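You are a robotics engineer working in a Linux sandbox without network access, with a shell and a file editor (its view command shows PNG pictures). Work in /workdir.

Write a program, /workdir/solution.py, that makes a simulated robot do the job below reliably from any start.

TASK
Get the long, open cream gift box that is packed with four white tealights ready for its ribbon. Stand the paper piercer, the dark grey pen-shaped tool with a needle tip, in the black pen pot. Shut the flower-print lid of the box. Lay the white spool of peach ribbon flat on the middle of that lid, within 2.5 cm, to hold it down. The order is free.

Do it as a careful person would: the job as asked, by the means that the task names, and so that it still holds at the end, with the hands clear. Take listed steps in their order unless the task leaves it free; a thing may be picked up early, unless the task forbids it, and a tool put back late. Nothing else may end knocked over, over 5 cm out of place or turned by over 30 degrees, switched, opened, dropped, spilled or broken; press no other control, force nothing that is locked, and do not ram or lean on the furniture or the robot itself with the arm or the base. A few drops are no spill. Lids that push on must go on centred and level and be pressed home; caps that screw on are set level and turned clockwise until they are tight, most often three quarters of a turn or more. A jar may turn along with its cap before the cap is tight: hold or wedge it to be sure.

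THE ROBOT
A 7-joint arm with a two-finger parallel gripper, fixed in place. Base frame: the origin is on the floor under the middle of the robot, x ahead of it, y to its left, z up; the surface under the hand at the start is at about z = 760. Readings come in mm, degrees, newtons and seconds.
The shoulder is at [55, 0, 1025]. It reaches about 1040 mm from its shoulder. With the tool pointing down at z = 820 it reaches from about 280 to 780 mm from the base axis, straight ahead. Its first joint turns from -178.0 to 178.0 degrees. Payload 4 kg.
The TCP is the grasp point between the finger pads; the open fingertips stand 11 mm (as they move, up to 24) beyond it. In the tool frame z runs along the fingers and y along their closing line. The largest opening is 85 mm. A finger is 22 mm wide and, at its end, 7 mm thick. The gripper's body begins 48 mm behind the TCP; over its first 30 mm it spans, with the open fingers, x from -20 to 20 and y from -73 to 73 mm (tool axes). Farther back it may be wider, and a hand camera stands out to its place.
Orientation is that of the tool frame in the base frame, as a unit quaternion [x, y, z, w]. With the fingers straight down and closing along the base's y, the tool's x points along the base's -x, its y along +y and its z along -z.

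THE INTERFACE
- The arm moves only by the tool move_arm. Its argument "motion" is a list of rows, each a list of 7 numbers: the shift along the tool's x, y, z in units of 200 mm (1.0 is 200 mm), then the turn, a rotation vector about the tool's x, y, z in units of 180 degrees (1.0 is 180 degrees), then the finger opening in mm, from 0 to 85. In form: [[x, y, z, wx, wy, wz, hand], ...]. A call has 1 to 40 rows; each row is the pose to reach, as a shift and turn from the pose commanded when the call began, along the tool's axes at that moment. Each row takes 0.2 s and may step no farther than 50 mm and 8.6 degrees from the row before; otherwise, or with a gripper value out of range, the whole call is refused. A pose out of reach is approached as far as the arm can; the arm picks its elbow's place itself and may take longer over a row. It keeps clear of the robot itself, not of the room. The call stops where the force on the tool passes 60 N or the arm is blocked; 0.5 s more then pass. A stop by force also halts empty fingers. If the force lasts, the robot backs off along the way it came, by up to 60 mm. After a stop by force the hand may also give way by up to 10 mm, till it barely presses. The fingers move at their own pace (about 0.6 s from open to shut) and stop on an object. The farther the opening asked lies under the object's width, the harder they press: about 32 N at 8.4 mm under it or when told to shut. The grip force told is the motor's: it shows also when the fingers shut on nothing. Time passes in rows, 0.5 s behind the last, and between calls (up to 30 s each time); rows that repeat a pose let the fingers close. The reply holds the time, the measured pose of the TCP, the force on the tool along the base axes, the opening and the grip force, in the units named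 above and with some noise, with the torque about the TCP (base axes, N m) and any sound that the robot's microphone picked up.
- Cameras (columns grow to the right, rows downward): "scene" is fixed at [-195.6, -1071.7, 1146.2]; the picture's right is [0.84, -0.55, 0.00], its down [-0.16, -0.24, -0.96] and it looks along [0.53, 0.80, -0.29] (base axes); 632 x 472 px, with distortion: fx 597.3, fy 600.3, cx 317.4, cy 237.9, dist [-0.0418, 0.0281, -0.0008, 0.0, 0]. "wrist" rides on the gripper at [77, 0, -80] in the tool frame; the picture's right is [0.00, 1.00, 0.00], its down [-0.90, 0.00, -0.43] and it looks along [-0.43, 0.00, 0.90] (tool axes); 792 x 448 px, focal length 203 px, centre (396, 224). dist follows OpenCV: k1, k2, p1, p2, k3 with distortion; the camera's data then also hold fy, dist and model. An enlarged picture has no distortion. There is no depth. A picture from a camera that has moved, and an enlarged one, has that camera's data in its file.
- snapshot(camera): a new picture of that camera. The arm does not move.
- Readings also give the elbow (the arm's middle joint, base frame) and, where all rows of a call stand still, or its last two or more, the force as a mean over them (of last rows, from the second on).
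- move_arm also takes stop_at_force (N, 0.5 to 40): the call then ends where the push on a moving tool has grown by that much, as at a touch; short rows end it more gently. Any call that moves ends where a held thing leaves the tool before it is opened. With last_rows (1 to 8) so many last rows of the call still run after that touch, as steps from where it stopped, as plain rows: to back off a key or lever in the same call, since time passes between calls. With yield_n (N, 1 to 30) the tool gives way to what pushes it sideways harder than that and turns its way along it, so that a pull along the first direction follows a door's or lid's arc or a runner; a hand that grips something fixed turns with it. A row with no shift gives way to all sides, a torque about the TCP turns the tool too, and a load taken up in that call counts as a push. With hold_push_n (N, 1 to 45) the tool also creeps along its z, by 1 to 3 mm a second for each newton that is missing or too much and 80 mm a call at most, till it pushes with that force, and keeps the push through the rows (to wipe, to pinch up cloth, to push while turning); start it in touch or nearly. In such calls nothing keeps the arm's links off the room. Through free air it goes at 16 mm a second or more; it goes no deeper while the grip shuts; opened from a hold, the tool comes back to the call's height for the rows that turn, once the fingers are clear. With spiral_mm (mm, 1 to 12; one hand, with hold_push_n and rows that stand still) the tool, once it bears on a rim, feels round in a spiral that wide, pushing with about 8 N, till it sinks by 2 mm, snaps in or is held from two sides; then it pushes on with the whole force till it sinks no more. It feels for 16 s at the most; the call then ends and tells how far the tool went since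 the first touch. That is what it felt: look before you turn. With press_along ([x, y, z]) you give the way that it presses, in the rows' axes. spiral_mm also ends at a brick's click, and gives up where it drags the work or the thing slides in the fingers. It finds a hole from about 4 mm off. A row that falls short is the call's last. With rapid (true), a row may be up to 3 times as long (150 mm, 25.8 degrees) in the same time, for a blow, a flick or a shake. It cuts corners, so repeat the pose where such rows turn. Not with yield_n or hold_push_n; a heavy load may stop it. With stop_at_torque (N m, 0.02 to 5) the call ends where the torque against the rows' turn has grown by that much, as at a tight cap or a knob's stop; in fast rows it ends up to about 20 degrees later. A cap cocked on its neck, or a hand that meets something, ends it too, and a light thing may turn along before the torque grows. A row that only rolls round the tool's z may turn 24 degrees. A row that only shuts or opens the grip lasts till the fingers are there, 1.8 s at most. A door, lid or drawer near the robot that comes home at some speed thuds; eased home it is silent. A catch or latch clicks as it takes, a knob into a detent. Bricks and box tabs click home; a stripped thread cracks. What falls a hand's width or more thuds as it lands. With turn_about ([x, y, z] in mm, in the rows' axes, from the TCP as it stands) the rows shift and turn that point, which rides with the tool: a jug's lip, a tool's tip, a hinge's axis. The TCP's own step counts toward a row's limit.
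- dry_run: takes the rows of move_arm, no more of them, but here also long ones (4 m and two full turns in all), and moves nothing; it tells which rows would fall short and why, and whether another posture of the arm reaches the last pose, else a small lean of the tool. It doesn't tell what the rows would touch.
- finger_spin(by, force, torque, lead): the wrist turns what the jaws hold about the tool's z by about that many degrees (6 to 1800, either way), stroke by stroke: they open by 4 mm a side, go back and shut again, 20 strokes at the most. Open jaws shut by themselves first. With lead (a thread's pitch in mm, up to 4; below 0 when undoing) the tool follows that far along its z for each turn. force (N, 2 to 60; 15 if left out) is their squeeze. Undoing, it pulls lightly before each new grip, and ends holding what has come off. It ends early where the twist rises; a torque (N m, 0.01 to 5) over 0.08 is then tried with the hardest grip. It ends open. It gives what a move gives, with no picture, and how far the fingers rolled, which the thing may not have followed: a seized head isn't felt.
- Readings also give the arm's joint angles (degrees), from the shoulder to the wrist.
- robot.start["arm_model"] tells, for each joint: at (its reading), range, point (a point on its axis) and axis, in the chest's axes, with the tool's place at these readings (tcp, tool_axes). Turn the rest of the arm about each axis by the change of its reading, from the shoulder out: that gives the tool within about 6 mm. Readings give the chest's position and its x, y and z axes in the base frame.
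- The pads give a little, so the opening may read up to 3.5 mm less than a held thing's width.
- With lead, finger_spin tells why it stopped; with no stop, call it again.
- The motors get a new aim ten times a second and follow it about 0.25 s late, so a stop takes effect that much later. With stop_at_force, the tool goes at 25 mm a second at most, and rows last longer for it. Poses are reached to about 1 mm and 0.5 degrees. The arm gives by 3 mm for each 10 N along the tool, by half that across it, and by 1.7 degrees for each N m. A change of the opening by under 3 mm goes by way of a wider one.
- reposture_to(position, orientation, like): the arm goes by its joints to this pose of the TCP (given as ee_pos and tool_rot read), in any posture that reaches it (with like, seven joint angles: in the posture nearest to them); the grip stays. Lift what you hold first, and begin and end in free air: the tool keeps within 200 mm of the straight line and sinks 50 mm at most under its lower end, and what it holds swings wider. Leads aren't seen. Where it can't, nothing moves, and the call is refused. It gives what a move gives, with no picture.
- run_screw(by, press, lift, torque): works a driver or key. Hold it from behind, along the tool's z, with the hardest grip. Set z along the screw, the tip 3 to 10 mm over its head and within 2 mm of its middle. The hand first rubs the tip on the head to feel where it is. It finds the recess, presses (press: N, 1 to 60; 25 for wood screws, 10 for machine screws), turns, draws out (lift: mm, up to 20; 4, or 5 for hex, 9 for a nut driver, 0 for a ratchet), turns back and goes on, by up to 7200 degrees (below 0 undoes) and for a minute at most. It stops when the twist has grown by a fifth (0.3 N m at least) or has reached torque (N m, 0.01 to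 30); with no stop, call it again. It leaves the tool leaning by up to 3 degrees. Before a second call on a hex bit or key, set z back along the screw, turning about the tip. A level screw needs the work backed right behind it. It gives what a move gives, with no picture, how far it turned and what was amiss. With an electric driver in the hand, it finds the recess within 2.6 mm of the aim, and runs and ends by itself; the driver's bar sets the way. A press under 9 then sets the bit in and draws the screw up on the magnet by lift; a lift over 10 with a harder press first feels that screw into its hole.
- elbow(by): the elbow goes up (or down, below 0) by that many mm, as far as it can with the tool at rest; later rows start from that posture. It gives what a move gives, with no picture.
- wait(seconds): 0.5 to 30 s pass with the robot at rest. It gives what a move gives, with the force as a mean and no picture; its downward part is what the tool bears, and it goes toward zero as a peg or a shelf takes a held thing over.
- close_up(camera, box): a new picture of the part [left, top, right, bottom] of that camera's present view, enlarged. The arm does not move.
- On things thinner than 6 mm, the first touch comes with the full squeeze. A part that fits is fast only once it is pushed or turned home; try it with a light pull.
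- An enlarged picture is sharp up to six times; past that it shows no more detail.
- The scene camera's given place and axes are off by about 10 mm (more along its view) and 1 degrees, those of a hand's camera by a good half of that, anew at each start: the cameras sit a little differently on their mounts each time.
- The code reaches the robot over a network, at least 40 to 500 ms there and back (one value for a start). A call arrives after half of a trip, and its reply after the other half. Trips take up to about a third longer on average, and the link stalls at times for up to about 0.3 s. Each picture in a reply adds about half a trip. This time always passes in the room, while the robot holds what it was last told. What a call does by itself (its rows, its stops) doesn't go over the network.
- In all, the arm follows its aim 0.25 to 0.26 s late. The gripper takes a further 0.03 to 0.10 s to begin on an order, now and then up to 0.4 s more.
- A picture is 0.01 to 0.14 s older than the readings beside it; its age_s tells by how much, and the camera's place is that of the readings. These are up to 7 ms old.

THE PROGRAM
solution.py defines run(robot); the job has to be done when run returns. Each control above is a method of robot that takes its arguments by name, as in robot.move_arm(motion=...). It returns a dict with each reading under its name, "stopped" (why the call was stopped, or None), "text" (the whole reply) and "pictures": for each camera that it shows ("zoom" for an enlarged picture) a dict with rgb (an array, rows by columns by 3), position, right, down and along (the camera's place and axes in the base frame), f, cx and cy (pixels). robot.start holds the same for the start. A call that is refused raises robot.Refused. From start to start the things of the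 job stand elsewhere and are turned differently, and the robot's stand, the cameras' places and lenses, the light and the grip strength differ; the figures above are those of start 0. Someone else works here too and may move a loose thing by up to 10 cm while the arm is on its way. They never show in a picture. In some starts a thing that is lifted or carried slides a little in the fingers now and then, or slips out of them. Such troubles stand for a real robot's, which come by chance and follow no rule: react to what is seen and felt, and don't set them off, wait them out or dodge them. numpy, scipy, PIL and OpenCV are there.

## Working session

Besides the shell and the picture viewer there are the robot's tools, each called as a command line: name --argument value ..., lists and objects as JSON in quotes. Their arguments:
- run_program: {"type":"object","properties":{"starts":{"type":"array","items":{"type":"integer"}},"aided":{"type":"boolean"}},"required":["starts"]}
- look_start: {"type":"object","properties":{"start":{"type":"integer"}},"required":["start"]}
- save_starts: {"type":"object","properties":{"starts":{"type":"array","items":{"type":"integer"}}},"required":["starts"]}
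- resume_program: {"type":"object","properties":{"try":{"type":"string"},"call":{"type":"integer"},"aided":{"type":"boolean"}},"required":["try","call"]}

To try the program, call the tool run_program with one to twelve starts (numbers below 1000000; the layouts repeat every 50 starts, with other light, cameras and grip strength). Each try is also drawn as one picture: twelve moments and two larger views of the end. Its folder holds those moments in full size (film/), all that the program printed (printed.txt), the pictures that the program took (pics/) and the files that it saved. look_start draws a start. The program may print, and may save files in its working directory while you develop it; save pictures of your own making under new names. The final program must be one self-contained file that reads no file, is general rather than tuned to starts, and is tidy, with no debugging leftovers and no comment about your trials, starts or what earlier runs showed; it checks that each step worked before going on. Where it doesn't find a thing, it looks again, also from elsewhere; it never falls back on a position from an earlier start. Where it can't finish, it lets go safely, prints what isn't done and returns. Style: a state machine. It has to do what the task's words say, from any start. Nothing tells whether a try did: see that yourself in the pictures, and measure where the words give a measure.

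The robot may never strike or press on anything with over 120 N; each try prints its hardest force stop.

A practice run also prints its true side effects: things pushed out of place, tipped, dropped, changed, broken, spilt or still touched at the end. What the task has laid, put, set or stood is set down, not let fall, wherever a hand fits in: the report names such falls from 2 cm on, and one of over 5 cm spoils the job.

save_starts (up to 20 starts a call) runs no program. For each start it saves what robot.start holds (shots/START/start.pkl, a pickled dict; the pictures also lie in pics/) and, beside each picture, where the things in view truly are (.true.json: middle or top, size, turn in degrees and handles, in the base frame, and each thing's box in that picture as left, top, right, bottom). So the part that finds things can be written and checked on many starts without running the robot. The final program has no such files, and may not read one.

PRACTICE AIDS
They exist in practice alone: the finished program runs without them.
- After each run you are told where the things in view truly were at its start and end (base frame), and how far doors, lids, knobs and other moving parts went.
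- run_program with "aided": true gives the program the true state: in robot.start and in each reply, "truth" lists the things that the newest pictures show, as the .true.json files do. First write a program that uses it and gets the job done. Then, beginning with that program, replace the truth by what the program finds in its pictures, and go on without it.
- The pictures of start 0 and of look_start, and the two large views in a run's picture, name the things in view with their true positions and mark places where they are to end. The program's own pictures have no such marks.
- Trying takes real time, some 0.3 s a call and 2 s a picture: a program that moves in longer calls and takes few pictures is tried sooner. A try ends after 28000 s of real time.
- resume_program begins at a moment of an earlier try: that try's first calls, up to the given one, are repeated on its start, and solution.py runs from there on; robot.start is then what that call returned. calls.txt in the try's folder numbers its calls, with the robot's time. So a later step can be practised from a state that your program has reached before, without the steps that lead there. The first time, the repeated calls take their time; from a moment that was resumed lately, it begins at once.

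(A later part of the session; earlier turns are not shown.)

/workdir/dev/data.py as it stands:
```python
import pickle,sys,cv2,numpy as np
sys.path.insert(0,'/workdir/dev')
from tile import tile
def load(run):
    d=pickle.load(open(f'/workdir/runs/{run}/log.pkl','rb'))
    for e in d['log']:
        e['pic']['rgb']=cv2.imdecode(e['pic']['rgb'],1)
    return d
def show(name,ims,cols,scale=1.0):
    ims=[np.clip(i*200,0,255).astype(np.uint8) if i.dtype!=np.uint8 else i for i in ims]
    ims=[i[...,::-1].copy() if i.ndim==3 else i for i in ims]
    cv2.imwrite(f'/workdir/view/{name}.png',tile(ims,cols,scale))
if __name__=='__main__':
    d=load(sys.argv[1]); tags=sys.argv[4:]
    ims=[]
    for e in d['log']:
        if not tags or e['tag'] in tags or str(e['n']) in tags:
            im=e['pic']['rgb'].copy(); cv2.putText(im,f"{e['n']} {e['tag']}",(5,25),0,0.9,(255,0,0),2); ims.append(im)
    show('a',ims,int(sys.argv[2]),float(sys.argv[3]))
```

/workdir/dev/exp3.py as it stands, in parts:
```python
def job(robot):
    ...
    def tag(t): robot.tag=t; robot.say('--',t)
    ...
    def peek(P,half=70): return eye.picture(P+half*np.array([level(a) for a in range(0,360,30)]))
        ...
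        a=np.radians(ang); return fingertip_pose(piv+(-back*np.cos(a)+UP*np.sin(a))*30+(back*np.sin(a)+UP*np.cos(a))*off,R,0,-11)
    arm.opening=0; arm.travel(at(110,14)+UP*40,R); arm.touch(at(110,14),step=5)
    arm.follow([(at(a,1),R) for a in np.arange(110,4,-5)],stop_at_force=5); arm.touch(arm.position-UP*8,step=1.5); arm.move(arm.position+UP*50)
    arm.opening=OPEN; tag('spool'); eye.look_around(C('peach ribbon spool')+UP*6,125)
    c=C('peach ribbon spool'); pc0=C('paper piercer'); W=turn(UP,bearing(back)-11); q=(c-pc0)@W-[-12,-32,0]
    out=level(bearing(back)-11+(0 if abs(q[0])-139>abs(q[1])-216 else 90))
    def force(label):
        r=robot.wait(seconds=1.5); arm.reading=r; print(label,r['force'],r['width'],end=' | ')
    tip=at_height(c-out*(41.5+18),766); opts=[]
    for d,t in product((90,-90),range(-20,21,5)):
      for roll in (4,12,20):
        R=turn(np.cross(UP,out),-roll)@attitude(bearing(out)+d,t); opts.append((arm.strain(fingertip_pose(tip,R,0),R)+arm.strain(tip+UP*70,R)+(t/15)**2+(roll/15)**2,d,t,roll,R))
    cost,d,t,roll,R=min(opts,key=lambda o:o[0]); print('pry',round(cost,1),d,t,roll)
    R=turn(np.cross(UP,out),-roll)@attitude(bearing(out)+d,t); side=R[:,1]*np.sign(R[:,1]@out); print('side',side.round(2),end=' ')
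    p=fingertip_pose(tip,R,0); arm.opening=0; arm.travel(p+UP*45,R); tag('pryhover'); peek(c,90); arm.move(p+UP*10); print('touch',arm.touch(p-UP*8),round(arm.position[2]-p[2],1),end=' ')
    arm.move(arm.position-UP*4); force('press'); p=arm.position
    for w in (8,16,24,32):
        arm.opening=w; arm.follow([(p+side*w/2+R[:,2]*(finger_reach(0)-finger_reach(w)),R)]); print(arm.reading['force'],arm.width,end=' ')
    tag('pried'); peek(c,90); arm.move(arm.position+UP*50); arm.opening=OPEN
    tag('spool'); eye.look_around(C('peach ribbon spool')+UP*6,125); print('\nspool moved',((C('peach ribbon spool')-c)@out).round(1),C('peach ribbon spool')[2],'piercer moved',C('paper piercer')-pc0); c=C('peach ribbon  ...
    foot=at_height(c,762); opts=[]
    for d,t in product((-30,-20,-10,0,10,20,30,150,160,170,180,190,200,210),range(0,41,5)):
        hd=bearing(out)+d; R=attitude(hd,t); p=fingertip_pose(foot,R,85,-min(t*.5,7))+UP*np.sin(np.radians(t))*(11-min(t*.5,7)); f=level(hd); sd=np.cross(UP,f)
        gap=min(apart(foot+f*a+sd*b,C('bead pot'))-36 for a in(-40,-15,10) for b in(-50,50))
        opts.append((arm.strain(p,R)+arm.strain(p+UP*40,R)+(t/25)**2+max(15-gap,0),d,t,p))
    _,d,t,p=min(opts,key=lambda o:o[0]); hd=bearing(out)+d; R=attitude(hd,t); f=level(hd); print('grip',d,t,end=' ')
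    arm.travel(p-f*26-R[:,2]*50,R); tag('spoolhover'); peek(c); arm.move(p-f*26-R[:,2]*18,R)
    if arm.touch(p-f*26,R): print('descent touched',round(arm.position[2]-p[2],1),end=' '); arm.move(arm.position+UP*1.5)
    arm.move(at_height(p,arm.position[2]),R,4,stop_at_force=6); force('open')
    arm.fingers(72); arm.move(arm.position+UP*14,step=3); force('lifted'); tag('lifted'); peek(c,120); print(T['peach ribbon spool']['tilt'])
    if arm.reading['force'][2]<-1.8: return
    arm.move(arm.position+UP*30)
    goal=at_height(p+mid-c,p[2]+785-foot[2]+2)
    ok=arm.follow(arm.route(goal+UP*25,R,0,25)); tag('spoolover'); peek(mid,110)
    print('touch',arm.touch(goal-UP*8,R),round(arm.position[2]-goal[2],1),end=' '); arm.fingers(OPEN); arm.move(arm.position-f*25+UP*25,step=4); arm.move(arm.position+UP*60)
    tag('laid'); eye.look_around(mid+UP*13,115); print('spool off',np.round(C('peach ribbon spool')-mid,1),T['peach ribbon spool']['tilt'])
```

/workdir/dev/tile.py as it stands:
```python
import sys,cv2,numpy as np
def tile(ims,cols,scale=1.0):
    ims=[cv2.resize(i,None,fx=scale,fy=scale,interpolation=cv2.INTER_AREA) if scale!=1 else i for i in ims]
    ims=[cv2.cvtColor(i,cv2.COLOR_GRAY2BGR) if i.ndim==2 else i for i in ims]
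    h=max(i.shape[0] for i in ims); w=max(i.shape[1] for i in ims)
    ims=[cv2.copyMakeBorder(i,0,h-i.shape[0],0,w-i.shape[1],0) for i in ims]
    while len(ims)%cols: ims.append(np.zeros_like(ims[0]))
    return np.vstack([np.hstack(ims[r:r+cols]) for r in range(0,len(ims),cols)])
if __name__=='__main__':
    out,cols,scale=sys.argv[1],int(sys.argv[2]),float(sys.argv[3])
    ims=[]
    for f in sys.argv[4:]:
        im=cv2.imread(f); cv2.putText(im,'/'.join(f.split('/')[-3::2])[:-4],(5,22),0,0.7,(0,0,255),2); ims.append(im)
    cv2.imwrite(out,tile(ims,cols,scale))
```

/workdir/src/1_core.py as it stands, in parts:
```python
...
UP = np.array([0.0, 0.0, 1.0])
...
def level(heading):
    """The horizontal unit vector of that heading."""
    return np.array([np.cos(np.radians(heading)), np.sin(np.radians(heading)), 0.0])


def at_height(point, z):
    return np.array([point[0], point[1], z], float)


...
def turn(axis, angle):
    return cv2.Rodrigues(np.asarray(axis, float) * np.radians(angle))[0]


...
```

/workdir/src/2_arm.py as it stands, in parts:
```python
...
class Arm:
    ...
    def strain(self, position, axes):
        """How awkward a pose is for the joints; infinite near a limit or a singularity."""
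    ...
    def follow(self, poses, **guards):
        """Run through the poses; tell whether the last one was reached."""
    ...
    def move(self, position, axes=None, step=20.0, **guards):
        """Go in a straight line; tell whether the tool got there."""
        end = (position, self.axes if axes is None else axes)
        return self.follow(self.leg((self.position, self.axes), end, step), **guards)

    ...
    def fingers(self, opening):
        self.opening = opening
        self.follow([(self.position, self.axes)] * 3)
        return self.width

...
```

run_program --starts '[5,7,9,13]' --aided true

```text
start 5: the program ran to its end; ended at 83 s after 45 calls; force stops 0; side effects: peach spool is still touched; picture: runs/014_start5/film.png
truly, at the start (base frame, mm): paper piercer middle [362.0, -594.0, 772.0], turned -108.0 degrees; pen pot top [128.0, -496.0, 764.0], turned 135.0 degrees; flowered gift box lid middle [356.0, -507.0, 807.0], turned to 112.9 degrees (shut 0.0, open 135.0); peach ribbon spool middle [551.0, -630.0, 766.0], turned 139.0 degrees; pencil middle [159.0, -487.0, 849.0], turned -163.0 degrees; pen middle [135.0, -468.0, 835.0], turned -105.0 degrees; pen middle [109.0, -475.0, 835.0], turned -43.0 degrees; tealight middle [366.0, -445.0, 774.0], turned -135.0 degrees; marker pen middle [138.0, -509.0, 831.0], turned -119.0 degrees; tealight middle [345.0, -477.0, 774.0], turned -67.0 degrees; pencil middle [97.0, -504.0, 849.0], turned 16.0 degrees; flowered gift box middle [333.0, -492.0, 775.0], turned -123.0 degrees; pen middle [120.0, -523.0, 835.0], turned 71.0 degrees; tealight middle [324.0, -509.0, 774.0], turned 0.0 degrees; pen pot middle [128.0, -496.0, 809.0], turned 135.0 degrees; tealight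 middle [303.0, -540.0, 774.0], turned 67.0 degrees
truly, at the end (base frame, mm): paper piercer middle [362.0, -594.0, 777.0], turned -108.0 degrees; pen pot top [128.0, -496.0, 764.0], turned 135.0 degrees; flowered gift box lid middle [331.0, -491.0, 786.0], turned to -0.0 degrees (shut 0.0, open 135.0); peach ribbon spool middle [551.0, -629.0, 778.0], turned 142.0 degrees; ribbon middle [552.0, -627.0, 781.0], its own corners [[582.0, -613.0, 783.0], [582.0, -613.0, 774.0], [541.0, -594.0, 772.0], [540.0, -591.0, 781.0]], 16% lying open; tealight middle [641.0, -730.0, 771.0], turned 5.0 degrees; tealight middle [670.0, -694.0, 771.0], turned -62.0 degrees; bead pot lid middle [578.0, -496.0, 784.0], turned -135.0 degrees; bead pot middle [580.0, -498.0, 773.0], turned -135.0 degrees; tealight middle [697.0, -657.0, 771.0], turned -128.0 degrees; tealight middle [611.0, -765.0, 771.0], turned 69.0 degrees; tealight tray middle [680.0, -732.0, 770.0], turned -129.0 degrees; tealight middle [699.0, -720.0, 771.0], turned -156.0 degrees; tealight middle [730.0, -686.0, 771.0], turned 137.0 degrees; finished gift middle [355.0, -693.0, 791.0], turned -175.0 degrees; grid pad middle [330.0, -609.0, 768.0], turned -134.0 degrees
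truly, parts that move: flowered gift box lid turns from 0 (shut) to 135 (open) degrees: 112.9 at the start, -0 to 112.9 on the way, -0 at the end; green gift box lid turns from 0 (shut) to 135 (open) degrees: -0 at the start, -0 to -0 on the way, -0 at the end
pry 1.8 -90 0 12
side [ 0.7  -0.69  0.21] touch True 0.4 press [-1.7, 2.3, 4.4] 0.1 | [-2.7, 3.1, 7.5] 8.3 [-0.4, 0.8, 7.1] 18.0 [-1.4, 3.3, 8.3] 25.3 [-1.7, 1.6, 7.4] 32.7 
spool moved -0.7 766.0 piercer moved [ 0.  0. -1.]
grip -10 20 descent touched 4.2 open [0.4, -0.2, 1.2] 85.3 | lifted [0.2, 0.9, -3.0] 82.5 | 3

start 7: the program ran to its end; ended at 82 s after 44 calls; force stops 0; side effects: peach spool is still touched; picture: runs/014_start7/film.png
truly, at the start (base frame, mm): paper piercer middle [365.0, -670.0, 771.0], turned -109.0 degrees; pen pot top [55.0, -529.0, 764.0], turned 38.0 degrees; flowered gift box lid middle [361.0, -583.0, 807.0], turned to 110.0 degrees (shut 0.0, open 135.0); peach ribbon spool middle [450.0, -441.0, 767.0], turned 143.0 degrees; pencil middle [51.0, -497.0, 849.0], turned -81.0 degrees; pen middle [78.0, -512.0, 835.0], turned -140.0 degrees; pen middle [82.0, -539.0, 835.0], turned 158.0 degrees; pencil middle [60.0, -560.0, 849.0], turned 100.0 degrees; pen middle [29.0, -518.0, 835.0], turned -26.0 degrees; marker pen middle [41.0, -537.0, 831.0], turned 144.0 degrees; pen pot middle [55.0, -529.0, 809.0], turned 38.0 degrees; tealight middle [371.0, -521.0, 774.0], turned -135.0 degrees; tealight middle [350.0, -552.0, 774.0], turned -68.0 degrees; flowered gift box middle [339.0, -568.0, 775.0], turned -124.0 degrees; tealight middle [328.0, -583.0, 774.0], turned -1.0 degrees; tealight middle [307.0, -615.0, 774.0], turned 66.0 degrees
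truly, at the end (base frame, mm): paper piercer middle [366.0, -670.0, 778.0], turned -109.0 degrees; flowered gift box lid middle [337.0, -566.0, 793.0], turned to -0.0 degrees (shut 0.0, open 135.0); peach ribbon spool middle [452.0, -440.0, 780.0], turned 143.0 degrees; ribbon middle [452.0, -438.0, 780.0], its own corners [[482.0, -423.0, 785.0], [482.0, -423.0, 775.0], [440.0, -403.0, 776.0], [441.0, -406.0, 785.0]], 14% lying open; chipboard tag middle [541.0, -329.0, 761.0], turned -127.0 degrees; chipboard tag middle [601.0, -375.0, 761.0], turned -141.0 degrees; flowered gift box middle [340.0, -567.0, 784.0], turned -124.0 degrees; bead pot lid middle [578.0, -567.0, 784.0], turned -135.0 degrees; bead pot middle [580.0, -569.0, 773.0], turned -135.0 degrees; chipboard tag middle [640.0, -442.0, 761.0], turned -123.0 degrees; grid pad middle [335.0, -684.0, 769.0], turned -135.0 degrees; chipboard tag middle [757.0, -360.0, 761.0], turned -139.0 degrees; tealight middle [670.0, -699.0, 771.0], turned -135.0 degrees; finished gift middle [357.0, -769.0, 787.0], turned -177.0 degrees; tealight middle [637.0, -732.0, 771.0], turned -68.0 degrees; score board middle [710.0, -209.0, 767.0], turned -135.0 degrees
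truly, parts that move: flowered gift box lid turns from 0 (shut) to 135 (open) degrees: 110 at the start, -0 to 110 on the way, -0 at the end
pry 0.1 -90 0 4
side [0.71 0.71 0.07] touch True -0.1 press [-1.2, 2.3, 5.9] 0.0 | [-0.9, 1.5, 7.5] 8.1 [-2.2, -0.6, 6.8] 16.2 [-3.8, -3.0, 8.1] 24.8 [-3.9, -3.0, 8.7] 34.4 
spool moved 2.8 767.0 piercer moved [1. 0. 0.]
grip 210 0 open [-0.3, 0.5, 0.3] 85.3 | lifted [-0.7, 0.9, -3.6] 82.1 | 1

start 9: the program ran to its end; ended at 81 s after 45 calls; force stops 0; side effects: peach spool is still touched; picture: runs/014_start9/film.png
truly, at the start (base frame, mm): paper piercer middle [730.0, -265.0, 771.0], turned -63.0 degrees; pen pot top [463.0, -578.0, 764.0], turned -168.0 degrees; flowered gift box lid middle [665.0, -207.0, 806.0], turned to 110.7 degrees (shut 0.0, open 135.0); peach ribbon spool middle [892.0, -187.0, 766.0], turned 2.0 degrees; tealight middle [636.0, -193.0, 773.0], turned -23.0 degrees; tealight middle [643.0, -230.0, 773.0], turned 44.0 degrees; flowered gift box middle [639.0, -212.0, 775.0], turned -79.0 degrees; tealight middle [629.0, -156.0, 773.0], turned -90.0 degrees; tealight middle [650.0, -268.0, 773.0], turned 111.0 degrees; grid pad middle [719.0, -297.0, 763.0], turned -90.0 degrees; pencil middle [472.0, -548.0, 849.0], turned -106.0 degrees; bone folder middle [678.0, -406.0, 768.0], turned -148.0 degrees; pen middle [443.0, -557.0, 835.0], turned -48.0 degrees; marker pen middle [480.0, -577.0, 831.0], turned -62.0 degrees; pen middle [435.0, -583.0, 835.0], turned 14.0 degrees; finished gift middle [795.0, -341.0, 782.0], turned -131.0 degrees
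truly, at the end (base frame, mm): paper piercer middle [729.0, -265.0, 777.0], turned -63.0 degrees; flowered gift box lid middle [635.0, -212.0, 786.0], turned to -0.0 degrees (shut 0.0, open 135.0); peach ribbon spool middle [891.0, -187.0, 778.0], turned 5.0 degrees; ribbon middle [890.0, -188.0, 781.0], its own corners [[880.0, -219.0, 783.0], [880.0, -219.0, 773.0], [922.0, -205.0, 776.0], [922.0, -206.0, 785.0]], 19% lying open; tealight middle [974.0, -164.0, 771.0], turned 46.0 degrees; tealight middle [974.0, -210.0, 771.0], turned 112.0 degrees; tealight middle [973.0, -118.0, 771.0], turned -21.0 degrees; tealight tray middle [1009.0, -140.0, 770.0], turned -87.0 degrees; tealight middle [972.0, -72.0, 771.0], turned -88.0 degrees; tealight middle [1036.0, -162.0, 771.0], turned -46.0 degrees; tealight middle [1036.0, -208.0, 771.0], turned 21.0 degrees; tealight middle [1035.0, -116.0, 771.0], turned -113.0 degrees; bead pot lid middle [810.0, -42.0, 784.0], turned -90.0 degrees; bead pot middle [813.0, -42.0, 773.0], turned -90.0 degrees; finished gift middle [793.0, -342.0, 791.0], turned -131.0 degrees; tealight middle [1034.0, -70.0, 771.0], turned -180.0 degrees
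truly, parts that move: flowered gift box lid turns from 0 (shut) to 135 (open) degrees: 110.7 at the start, -0 to 110.7 on the way, -0 at the end
pry 2.9 -90 0 20
side [ 0.94 -0.    0.34] touch True 0.8 press [-1.4, 0.7, 4.7] 0.0 | [-1.2, -0.3, 5.9] 7.6 [-2.3, 0.4, 7.1] 16.2 [-5.0, -0.1, 7.2] 23.8 [-2.6, 1.6, 7.3] 32.4 
spool moved -1.0 766.0 piercer moved [0. 0. 0.]
grip -10 25 descent touched 4.3 open [-0.4, -0.1, 0.0] 85.2 | lifted [0.8, 0.8, -3.2] 82.5 | 1

start 13: the program ran to its end; ended at 101 s after 57 calls; force stops 0; side effects: none; picture: runs/014_start13/film.png
truly, at the start (base frame, mm): paper piercer middle [365.0, -600.0, 772.0], turned -109.0 degrees; pen pot top [214.0, -444.0, 764.0], turned -13.0 degrees; flowered gift box lid middle [360.0, -512.0, 808.0], turned to 110.0 degrees (shut 0.0, open 135.0); peach ribbon spool middle [515.0, -438.0, 767.0], turned 54.0 degrees; pencil middle [235.0, -420.0, 849.0], turned -132.0 degrees; pen middle [206.0, -417.0, 835.0], turned -77.0 degrees; pen middle [241.0, -451.0, 835.0], turned 169.0 degrees; pencil middle [192.0, -468.0, 849.0], turned 49.0 degrees; pen middle [223.0, -471.0, 835.0], turned 107.0 degrees; marker pen middle [198.0, -438.0, 831.0], turned 94.0 degrees; pen pot middle [214.0, -444.0, 809.0], turned -13.0 degrees; tealight middle [371.0, -450.0, 776.0], turned -135.0 degrees; tealight middle [349.0, -481.0, 775.0], turned -68.0 degrees; flowered gift box middle [339.0, -497.0, 776.0], turned -124.0 degrees; tealight middle [328.0, -513.0, 775.0], turned -1.0 degrees; tealight middle [307.0, -544.0, 775.0], turned 66.0 degrees
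truly, at the end (base frame, mm): paper piercer middle [364.0, -600.0, 770.0], turned -109.0 degrees; pen pot top [214.0, -444.0, 764.0], turned -13.0 degrees; flowered gift box lid middle [336.0, -496.0, 784.0], turned to -0.0 degrees (shut 0.0, open 135.0); peach ribbon spool middle [338.0, -496.0, 792.0], turned 25.0 degrees; pen middle [241.0, -451.0, 835.0], turned 169.0 degrees; pencil middle [235.0, -420.0, 849.0], turned -132.0 degrees; pen middle [223.0, -471.0, 835.0], turned 107.0 degrees; flowered gift box middle [338.0, -497.0, 774.0], turned -124.0 degrees; pen middle [206.0, -417.0, 835.0], turned -77.0 degrees; pencil middle [192.0, -468.0, 849.0], turned 49.0 degrees; marker pen middle [198.0, -438.0, 831.0], turned 94.0 degrees; ribbon middle [458.0, -476.0, 775.0], its own corners [[338.0, -531.0, 796.0], [338.0, -531.0, 787.0], [579.0, -466.0, 766.0], [579.0, -472.0, 773.0]], 64% lying open; pen pot middle [214.0, -444.0, 809.0], turned -13.0 degrees; grid pad middle [332.0, -615.0, 762.0], turned -135.0 degrees; bead pot lid middle [579.0, -501.0, 784.0], turned -131.0 degrees; finished gift middle [356.0, -699.0, 782.0], turned -176.0 degrees
truly, parts that move: flowered gift box lid turns from 0 (shut) to 135 (open) degrees: 110 at the start, -0 to 110 on the way, -0 at the end; punch lever turns from 0 (shut) to 20 (open) degrees: -0 at the start, -0 to -0 on the way, -0 at the end
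pry 0.2 -90 0 4
side [0.71 0.71 0.07] touch True -1.1 press [-0.5, 1.2, 5.6] 0.3 | [-1.3, -1.2, 6.4] 7.8 [-1.5, -3.2, 7.6] 16.1 [-1.0, -0.8, 12.0] 24.1 [-3.4, -1.7, 6.8] 32.2 
spool moved 94.8 767.0 piercer moved [0. 0. 0.]
grip 210 0 open [-0.1, 0.0, 0.4] 84.7 | lifted [-1.1, -0.6, 0.5] 82.8 | 1
touch True -0.6 spool off [-0.4  0.8  5. ] 1
```

```bash
cd /workdir; python - <<'E'
import sys; sys.path.insert(0,'dev')
from data import *
ims=[]
for r in ('014_start5','014_start7','014_start9','014_start13'):
    d=load(r); seen=0
    for e in d['log']:
        if e['tag'] in('pryhover','pried','lifted'):
            im=e['pic']['rgb'].copy(); cv2.putText(im,f"{r[4:]} {e['tag']} {e['known']['peach ribbon spool']['centre']}",(5,25),0,0.8,(255,0,0),2); ims.append(im)
show('a',ims,3,0.62)
E
sed -n '/pryhover/,/-- spool/p' runs/014_start13/trace.txt | sed 's/paper piercer.*peach ribbon//' | cut -c1-130;  sed -n '/pryhover/,/-- spool/p' runs/014_start9/trace.txt | sed 's/paper piercer.*peach ribbon//' | cut -c1-130
```

```text
-- pryhover
18 pic pryhover  spool [515.0, -438.0, 769.0] 54.0 4
19 move 2 t 37.2 [472.5, -481.5, 799.5] F [-0.5, 0.2, 0.1] w 0.3 35.0 [-50, 58, 4, 59, -8, 64, 10]
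20 move 8 t 39.3 [471.8, -480.8, 789.1] F [-0.6, -0.3, 1.4] w 0.3 35.2 [-50, 58, 4, 60, -8, 63, 10] stopped in row 7: the force on
21 move 1 t 40.2 [471.8, -480.8, 789.0] F [-2.5, 2.0, 6.1] w 0.3 34.8 [-50, 58, 4, 60, -8, 62, 10]
22 wait 0 t 42.4 [471.8, -480.8, 789.0] F [-0.5, 1.2, 5.6] w 0.3 34.9 [-50, 58, 4, 60, -8, 62, 10]
23 move 1 t 43.8 [473.0, -481.0, 789.5] F [-1.3, -1.2, 6.4] w 7.8 1.1 [-50, 58, 4, 60, -8, 62, 11]
24 move 1 t 45.2 [475.9, -478.1, 790.0] F [-1.5, -3.2, 7.6] w 16.1 0.1 [-49, 58, 4, 60, -8, 62, 10]
25 move 1 t 46.1 [479.4, -474.7, 789.8] F [-1.0, -0.8, 12.0] w 24.1 1.1 [-49, 58, 4, 60, -8, 62, 9]
26 move 1 t 47.0 [482.4, -471.6, 789.5] F [-3.4, -1.7, 6.8] w 32.2 2.5 [-48, 58, 4, 60, -8, 62, 10]
-- pried
27 pic pried  spool [614.0, -403.0, 767.0] 27.0 1
28 move 3 t 48.6 [483.6, -467.6, 832.9] F [-1.0, -0.5, -0.8] w 31.5 0.1 [-48, 55, 4, 58, -8, 68, 9]
-- spool
-- pryhover
18 pic pryhover  spool [892.0, -187.0, 766.0] 3.0 0
19 move 2 t 41.5 [823.0, -186.1, 797.0] F [-0.6, 0.8, 0.2] w 0.0 25.1 [-10, 67, 20, 43, -30, 54, -61]
20 move 8 t 43.5 [823.7, -187.3, 789.6] F [0.0, 1.4, 0.4] w 0.0 26.1 [-10, 68, 20, 43, -30, 54, -61] stopped in row 6: the force o
21 move 1 t 44.3 [823.9, -187.5, 789.5] F [-2.7, 0.5, 4.0] w 0.0 25.8 [-10, 68, 20, 43, -30, 53, -61]
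22 wait 0 t 46.5 [823.9, -187.5, 789.5] F [-1.4, 0.7, 4.7] w 0.0 26.0 [-10, 68, 20, 43, -30, 53, -61]
23 move 1 t 47.9 [828.7, -187.5, 791.7] F [-1.2, -0.3, 5.9] w 7.6 0.0 [-10, 68, 20, 42, -30, 54, -62]
24 move 1 t 48.8 [831.8, -187.1, 793.0] F [-2.3, 0.4, 7.1] w 16.2 0.1 [-10, 69, 20, 40, -29, 56, -63]
25 move 1 t 49.7 [835.8, -187.1, 794.1] F [-5.0, -0.1, 7.2] w 23.8 0.4 [-10, 70, 21, 37, -29, 57, -63]
26 move 1 t 51.1 [839.7, -187.0, 794.9] F [-2.6, 1.6, 7.3] w 32.4 0.9 [-10, 71, 21, 35, -29, 58, -64]
-- pried
27 pic pried  spool [892.0, -187.0, 766.0] 3.0 0
28 move 3 t 52.6 [838.4, -187.5, 839.2] F [-0.3, -0.3, -1.2] w 32.2 0.1 [-10, 68, 21, 33, -28, 63, -65]
-- spool
```

View /workdir/view/a.png

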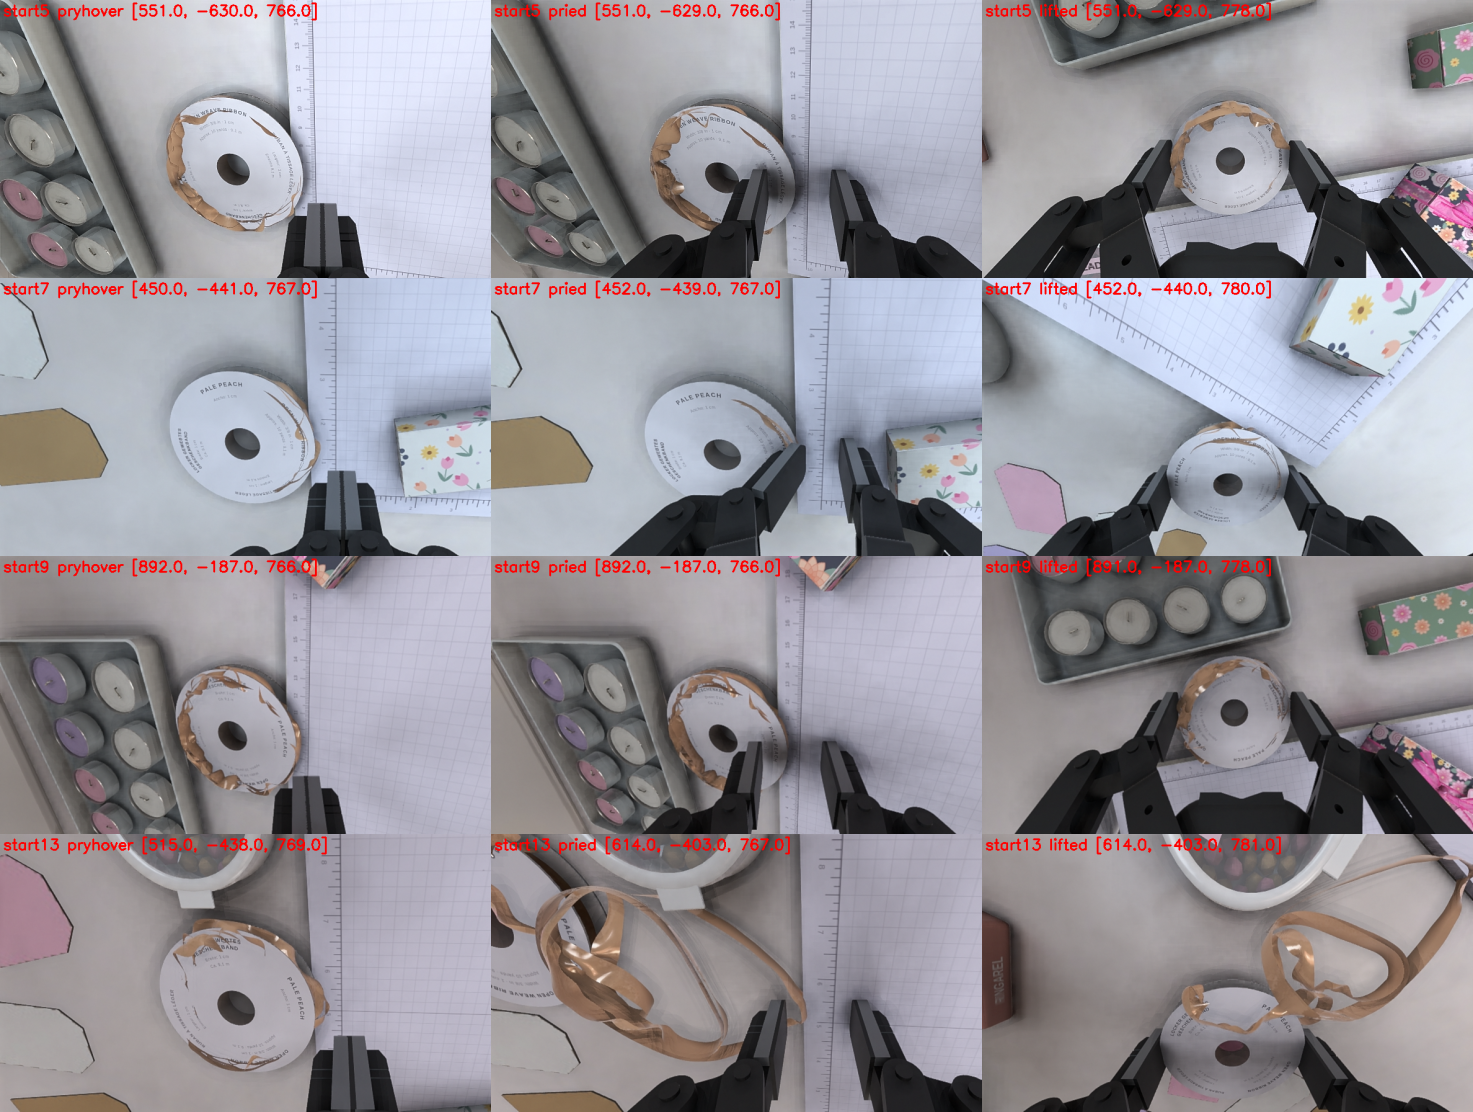

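```bash
cd /workdir; python - <<'E'
s=open('dev/exp3.py').read()
i=s.index("    tip=at_height(c-out"); j=s.index("    foot=at_height(c,762)")
s=s[:i]+s[j:]
s=s.replace("arm.fingers(72); arm.move(arm.position+UP*14,step=3); force('lifted')","""arm.fingers(72); p0=arm.position; R=arm.axes; rim=at_height(c-out*41.5,760); ax=np.cross(out,UP); poses=[]
    for a in (3,6,9,12,15,18): poses.append((rim+turn(ax,a)@(p0-rim)+out*a/6,turn(ax,a)@R))
    print('strain',round(arm.strain(*poses[-1]),1),end=' ')
    arm.follow(poses); force('tipped'); tag('tipped'); peek(c,120); print(T['peach ribbon spool']['tilt'],end=' ')
    arm.move(arm.position+out*18,step=4); force('drawn'); tag('drawn'); peek(c,120)
    arm.move(at_height(arm.position,p0[2]+28),R,step=4); force('lifted')""")
s=s.replace("print(T['peach ribbon spool']['tilt'])\n    if arm","print(T['peach ribbon spool']['tilt']); peek(mid+back*50,200); print('piercer moved',C('paper piercer')-pc0)\n    if arm")
s=s.replace("arm.move(arm.position+UP*30)\n    goal","arm.move(arm.position+UP*20)\n    goal")
open('dev/exp4.py','w').write(s)
E
cat src/1_core.py src/2_arm.py src/3_eye.py dev/spy.py dev/exp4.py > solution.py; python -c "
import solution as s,numpy as np
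out=s.level(0); print(s.turn(np.cross(out,s.UP),18)@out)"; tail -22 dev/exp4.py | cut -c1-150
```

```text
[0.95105652 0.         0.30901699]
        r=robot.wait(seconds=1.5); arm.reading=r; print(label,r['force'],r['width'],end=' | ')
    foot=at_height(c,762); opts=[]
    for d,t in product((-30,-20,-10,0,10,20,30,150,160,170,180,190,200,210),range(0,41,5)):
        hd=bearing(out)+d; R=attitude(hd,t); p=fingertip_pose(foot,R,85,-min(t*.5,7))+UP*np.sin(np.radians(t))*(11-min(t*.5,7)); f=level(hd); sd=np.cr
        gap=min(apart(foot+f*a+sd*b,C('bead pot'))-36 for a in(-40,-15,10) for b in(-50,50))
        opts.append((arm.strain(p,R)+arm.strain(p+UP*40,R)+(t/25)**2+max(15-gap,0),d,t,p))
    _,d,t,p=min(opts,key=lambda o:o[0]); hd=bearing(out)+d; R=attitude(hd,t); f=level(hd); print('grip',d,t,end=' ')
    arm.travel(p-f*26-R[:,2]*50,R); tag('spoolhover'); peek(c); arm.move(p-f*26-R[:,2]*18,R)
    if arm.touch(p-f*26,R): print('descent touched',round(arm.position[2]-p[2],1),end=' '); arm.move(arm.position+UP*1.5)
    arm.move(at_height(p,arm.position[2]),R,4,stop_at_force=6); force('open')
    arm.fingers(72); p0=arm.position; R=arm.axes; rim=at_height(c-out*41.5,760); ax=np.cross(out,UP); poses=[]
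    for a in (3,6,9,12,15,18): poses.append((rim+turn(ax,a)@(p0-rim)+out*a/6,turn(ax,a)@R))
    print('strain',round(arm.strain(*poses[-1]),1),end=' ')
    arm.follow(poses); force('tipped'); tag('tipped'); peek(c,120); print(T['peach ribbon spool']['tilt'],end=' ')
    arm.move(arm.position+out*18,step=4); force('drawn'); tag('drawn'); peek(c,120)
    arm.move(at_height(arm.position,p0[2]+28),R,step=4); force('lifted'); tag('lifted'); peek(c,120); print(T['peach ribbon spool']['tilt']); peek(mid
    if arm.reading['force'][2]<-1.8: return
    arm.move(arm.position+UP*20)
    goal=at_height(p+mid-c,p[2]+785-foot[2]+2)
    ok=arm.follow(arm.route(goal+UP*25,R,0,25)); tag('spoolover'); peek(mid,110)
    print('touch',arm.touch(goal-UP*8,R),round(arm.position[2]-goal[2],1),end=' '); arm.fingers(OPEN); arm.move(arm.position-f*25+UP*25,step=4); arm.m
    tag('laid'); eye.look_around(mid+UP*13,115); print('spool off',np.round(C('peach ribbon spool')-mid,1),T['peach ribbon spool']['tilt'])
```

run_program --starts '[5,7,9,13]' --aided true

```text
start 5: the program ran to its end; ended at 85 s after 47 calls; force stops 0; side effects: grid pad was pushed out of place; peach spool doesn't lie flat; picture: runs/015_start5/film.png
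truly, at the start (base frame, mm): paper piercer middle [362.0, -594.0, 772.0], turned -108.0 degrees; pen pot top [128.0, -496.0, 764.0], turned 135.0 degrees; flowered gift box lid middle [356.0, -507.0, 807.0], turned to 112.9 degrees (shut 0.0, open 135.0); peach ribbon spool middle [551.0, -630.0, 766.0], turned 139.0 degrees; pencil middle [159.0, -487.0, 849.0], turned -163.0 degrees; pen middle [135.0, -468.0, 835.0], turned -105.0 degrees; pen middle [109.0, -475.0, 835.0], turned -43.0 degrees; tealight middle [366.0, -445.0, 774.0], turned -135.0 degrees; marker pen middle [138.0, -509.0, 831.0], turned -119.0 degrees; tealight middle [345.0, -477.0, 774.0], turned -67.0 degrees; pencil middle [97.0, -504.0, 849.0], turned 16.0 degrees; flowered gift box middle [333.0, -492.0, 775.0], turned -123.0 degrees; pen middle [120.0, -523.0, 835.0], turned 71.0 degrees; tealight middle [324.0, -509.0, 774.0], turned 0.0 degrees; pen pot middle [128.0, -496.0, 809.0], turned 135.0 degrees; tealight middle [303.0, -540.0, 774.0], turned 67.0 degrees
truly, at the end (base frame, mm): paper piercer middle [277.0, -549.0, 770.0], turned -96.0 degrees; pen pot top [93.0, -480.0, 764.0], turned 119.0 degrees; flowered gift box lid middle [226.0, -454.0, 784.0], turned to -0.0 degrees (shut 0.0, open 135.0); peach ribbon spool middle [338.0, -504.0, 777.0], turned 138.0 degrees; flowered gift box middle [228.0, -455.0, 774.0], turned -111.0 degrees; ribbon middle [362.0, -493.0, 774.0], its own corners [[369.0, -490.0, 786.0], [370.0, -490.0, 777.0], [333.0, -461.0, 771.0], [329.0, -465.0, 779.0]], 37% lying open; pen middle [112.0, -477.0, 826.0], turned 114.0 degrees; pencil middle [109.0, -489.0, 836.0], turned 113.0 degrees; grid pad middle [249.0, -570.0, 762.0], turned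 -122.0 degrees; pen middle [103.0, -469.0, 824.0], turned 161.0 degrees; marker pen middle [93.0, -479.0, 827.0], turned -61.0 degrees; pencil middle [79.0, -463.0, 839.0], turned -86.0 degrees; pen pot middle [93.0, -480.0, 809.0], turned 119.0 degrees; pen middle [77.0, -482.0, 824.0], turned -68.0 degrees; finished gift middle [290.0, -646.0, 782.0], turned -163.0 degrees; bone folder middle [157.0, -640.0, 768.0], turned 180.0 degrees
truly, parts that move: flowered gift box lid turns from 0 (shut) to 135 (open) degrees: 112.9 at the start, -0 to 112.9 on the way, -0 at the end; green gift box lid turns from 0 (shut) to 135 (open) degrees: -0 at the start, -0 to -0 on the way, -0 at the end
grip -10 20 descent touched 4.5 open [0.1, -0.2, -0.5] 85.1 | strain inf tipped [-0.3, -0.4, -1.2] 82.9 | 16 drawn [-2.1, 0.3, -0.9] 82.9 | lifted [0.9, 0.4, -1.2] 82.9 | 36
piercer moved [ 12. -10.  -2.]
touch True 7.6 spool off [  4.7 -12.   -9. ] 8

start 7: the program ran to its end; ended at 84 s after 46 calls; force stops 0; side effects: none; picture: runs/015_start7/film.png
truly, at the start (base frame, mm): paper piercer middle [365.0, -670.0, 771.0], turned -109.0 degrees; pen pot top [55.0, -529.0, 764.0], turned 38.0 degrees; flowered gift box lid middle [361.0, -583.0, 807.0], turned to 110.0 degrees (shut 0.0, open 135.0); peach ribbon spool middle [450.0, -441.0, 767.0], turned 143.0 degrees; pencil middle [51.0, -497.0, 849.0], turned -81.0 degrees; pen middle [78.0, -512.0, 835.0], turned -140.0 degrees; pen middle [82.0, -539.0, 835.0], turned 158.0 degrees; pencil middle [60.0, -560.0, 849.0], turned 100.0 degrees; pen middle [29.0, -518.0, 835.0], turned -26.0 degrees; marker pen middle [41.0, -537.0, 831.0], turned 144.0 degrees; pen pot middle [55.0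, -529.0, 809.0], turned 38.0 degrees; tealight middle [371.0, -521.0, 774.0], turned -135.0 degrees; tealight middle [350.0, -552.0, 774.0], turned -68.0 degrees; flowered gift box middle [339.0, -568.0, 775.0], turned -124.0 degrees; tealight middle [328.0, -583.0, 774.0], turned -1.0 degrees; tealight middle [307.0, -615.0, 774.0], turned 66.0 degrees
truly, at the end (base frame, mm): paper piercer middle [369.0, -662.0, 770.0], turned -109.0 degrees; pen pot top [55.0, -529.0, 764.0], turned 38.0 degrees; flowered gift box lid middle [342.0, -557.0, 784.0], turned to -0.0 degrees (shut 0.0, open 135.0); peach ribbon spool middle [339.0, -569.0, 792.0], turned 142.0 degrees; ribbon middle [339.0, -568.0, 791.0], its own corners [[369.0, -553.0, 796.0], [369.0, -553.0, 787.0], [328.0, -533.0, 787.0], [329.0, -534.0, 797.0]], 15% lying open; flowered gift box middle [344.0, -559.0, 774.0], turned -124.0 degrees; pen middle [82.0, -539.0, 835.0], turned 158.0 degrees; pen middle [78.0, -512.0, 835.0], turned -140.0 degrees; grid pad middle [338.0, -675.0, 762.0], turned -135.0 degrees; pencil middle [60.0, -560.0, 849.0], turned 100.0 degrees; pencil middle [51.0, -497.0, 849.0], turned -81.0 degrees; bone folder middle [232.0, -723.0, 768.0], turned 167.0 degrees; pen pot middle [55.0, -529.0, 809.0], turned 38.0 degrees; marker pen middle [41.0, -537.0, 831.0], turned 144.0 degrees; pen middle [29.0, -518.0, 835.0], turned -26.0 degrees; finished gift middle [360.0, -761.0, 782.0], turned -177.0 degrees
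truly, parts that move: flowered gift box lid turns from 0 (shut) to 135 (open) degrees: 110 at the start, -0 to 110 on the way, -0 at the end
grip 210 0 open [1.0, -0.5, -0.9] 85.2 | strain 0.2 tipped [0.0, 0.5, -0.1] 82.0 | 18 drawn [-0.9, -1.9, 2.2] 82.0 | lifted [0.8, 0.3, -0.4] 82.0 | 0
piercer moved [ 4.  8. -1.]
touch True 0.4 spool off [ 0.6 -1.2  6. ] 0

start 9: the program ran to its end; ended at 64 s after 34 calls; force stops 0; side effects: grid pad was pushed out of place; peach spool is still touched; picture: runs/015_start9/film.png
truly, at the start (base frame, mm): paper piercer middle [730.0, -265.0, 771.0], turned -63.0 degrees; pen pot top [463.0, -578.0, 764.0], turned -168.0 degrees; flowered gift box lid middle [665.0, -207.0, 806.0], turned to 110.7 degrees (shut 0.0, open 135.0); peach ribbon spool middle [892.0, -187.0, 766.0], turned 2.0 degrees; tealight middle [636.0, -193.0, 773.0], turned -23.0 degrees; tealight middle [643.0, -230.0, 773.0], turned 44.0 degrees; flowered gift box middle [639.0, -212.0, 775.0], turned -79.0 degrees; tealight middle [629.0, -156.0, 773.0], turned -90.0 degrees; tealight middle [650.0, -268.0, 773.0], turned 111.0 degrees; grid pad middle [719.0, -297.0, 763.0], turned -90.0 degrees; pencil middle [472.0, -548.0, 849.0], turned -106.0 degrees; bone folder middle [678.0, -406.0, 768.0], turned -148.0 degrees; pen middle [443.0, -557.0, 835.0], turned -48.0 degrees; marker pen middle [480.0, -577.0, 831.0], turned -62.0 degrees; pen middle [435.0, -583.0, 835.0], turned 14.0 degrees; finished gift middle [795.0, -341.0, 782.0], turned -131.0 degrees
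truly, at the end (base frame, mm): paper piercer middle [735.0, -265.0, 784.0], turned -64.0 degrees; flowered gift box lid middle [642.0, -210.0, 789.0], turned to -0.0 degrees (shut 0.0, open 135.0); peach ribbon spool middle [903.0, -186.0, 793.0], turned 4.0 degrees; ribbon middle [901.0, -189.0, 796.0], its own corners [[890.0, -218.0, 798.0], [891.0, -219.0, 788.0], [936.0, -209.0, 793.0], [936.0, -210.0, 802.0]], 23% lying open; tealight middle [975.0, -164.0, 771.0], turned 46.0 degrees; tealight middle [976.0, -210.0, 771.0], turned 113.0 degrees; tealight middle [974.0, -118.0, 771.0], turned -21.0 degrees; tealight tray middle [1011.0, -140.0, 770.0], turned -87.0 degrees; tealight middle [973.0, -72.0, 771.0], turned -88.0 degrees; tealight middle [1037.0, -162.0, 771.0], turned -46.0 degrees; tealight middle [1038.0, -208.0, 771.0], turned 21.0 degrees; tealight middle [1036.0, -116.0, 771.0], turned -113.0 degrees; bead pot lid middle [810.0, -42.0, 784.0], turned -90.0 degrees; bead pot middle [813.0, -42.0, 773.0], turned -90.0 degrees; tealight middle [1035.0, -70.0, 771.0], turned -180.0 degrees; finished gift middle [797.0, -342.0, 801.0], turned -132.0 degrees
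truly, parts that move: flowered gift box lid turns from 0 (shut) to 135 (open) degrees: 110.7 at the start, -0 to 110.7 on the way, -0 at the end
grip -10 25 descent touched 4.1 open [0.0, 0.1, 0.8] 85.4 | strain inf tipped [-0.1, 0.8, -2.7] 82.8 | 15 drawn [1.0, -0.4, -0.5] 82.8 | lifted [-0.3, -0.4, -4.0] 82.8 | 4
piercer moved [ 5.  0. 13.]

start 13: the program ran to its end; ended at 61 s after 34 calls; force stops 0; side effects: peach spool is still touched; peach ribbon is still touched; piercer does not stay where it was left; grid pad does not stay where it was left; picture: runs/015_start13/film.png
truly, at the start (base frame, mm): paper piercer middle [365.0, -600.0, 772.0], turned -109.0 degrees; pen pot top [214.0, -444.0, 764.0], turned -13.0 degrees; flowered gift box lid middle [360.0, -512.0, 808.0], turned to 110.0 degrees (shut 0.0, open 135.0); peach ribbon spool middle [515.0, -438.0, 767.0], turned 54.0 degrees; pencil middle [235.0, -420.0, 849.0], turned -132.0 degrees; pen middle [206.0, -417.0, 835.0], turned -77.0 degrees; pen middle [241.0, -451.0, 835.0], turned 169.0 degrees; pencil middle [192.0, -468.0, 849.0], turned 49.0 degrees; pen middle [223.0, -471.0, 835.0], turned 107.0 degrees; marker pen middle [198.0, -438.0, 831.0], turned 94.0 degrees; pen pot middle [214.0, -444.0, 809.0], turned -13.0 degrees; tealight middle [371.0, -450.0, 776.0], turned -135.0 degrees; tealight middle [349.0, -481.0, 775.0], turned -68.0 degrees; flowered gift box middle [339.0, -497.0, 776.0], turned -124.0 degrees; tealight middle [328.0, -513.0, 775.0], turned -1.0 degrees; tealight middle [307.0, -544.0, 775.0], turned 66.0 degrees
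truly, at the end (base frame, mm): paper piercer middle [383.0, -592.0, 775.0], turned -110.0 degrees; pen pot top [214.0, -444.0, 764.0], turned -13.0 degrees; flowered gift box lid middle [356.0, -488.0, 790.0], turned to -0.0 degrees (shut 0.0, open 135.0); peach ribbon spool middle [527.0, -428.0, 796.0], turned 54.0 degrees; ribbon middle [532.0, -436.0, 789.0], its own corners [[545.0, -458.0, 801.0], [546.0, -457.0, 792.0], [567.0, -425.0, 798.0], [559.0, -421.0, 801.0]], 30% lying open; bead pot lid middle [582.0, -493.0, 784.0], turned -133.0 degrees; bead pot middle [584.0, -495.0, 773.0], turned -133.0 degrees; chipboard tag middle [640.0, -371.0, 761.0], turned -123.0 degrees; chipboard tag middle [601.0, -304.0, 761.0], turned -141.0 degrees; chipboard tag middle [541.0, -258.0, 761.0], turned -127.0 degrees; flowered gift box middle [358.0, -489.0, 780.0], turned -126.0 degrees; grid pad middle [351.0, -606.0, 767.0], turned -137.0 degrees; tealight middle [605.0, -694.0, 771.0], turned -1.0 degrees; pen middle [241.0, -451.0, 835.0], turned 169.0 degrees; pencil middle [235.0, -420.0, 849.0], turned -132.0 degrees; tealight tray middle [644.0, -700.0, 770.0], turned -135.0 degrees
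truly, parts that move: flowered gift box lid turns from 0 (shut) to 135 (open) degrees: 110 at the start, -0 to 110 on the way, -0 at the end
grip -30 0 descent touched 3.0 open [-0.6, -0.5, 0.4] 85.3 | strain 0.5 tipped [-1.1, 0.9, 0.3] 82.4 | 14 drawn [-1.3, -1.1, -1.4] 82.4 | lifted [0.0, -0.8, -3.7] 82.4 | 3
piercer moved [18.  8.  3.]
```

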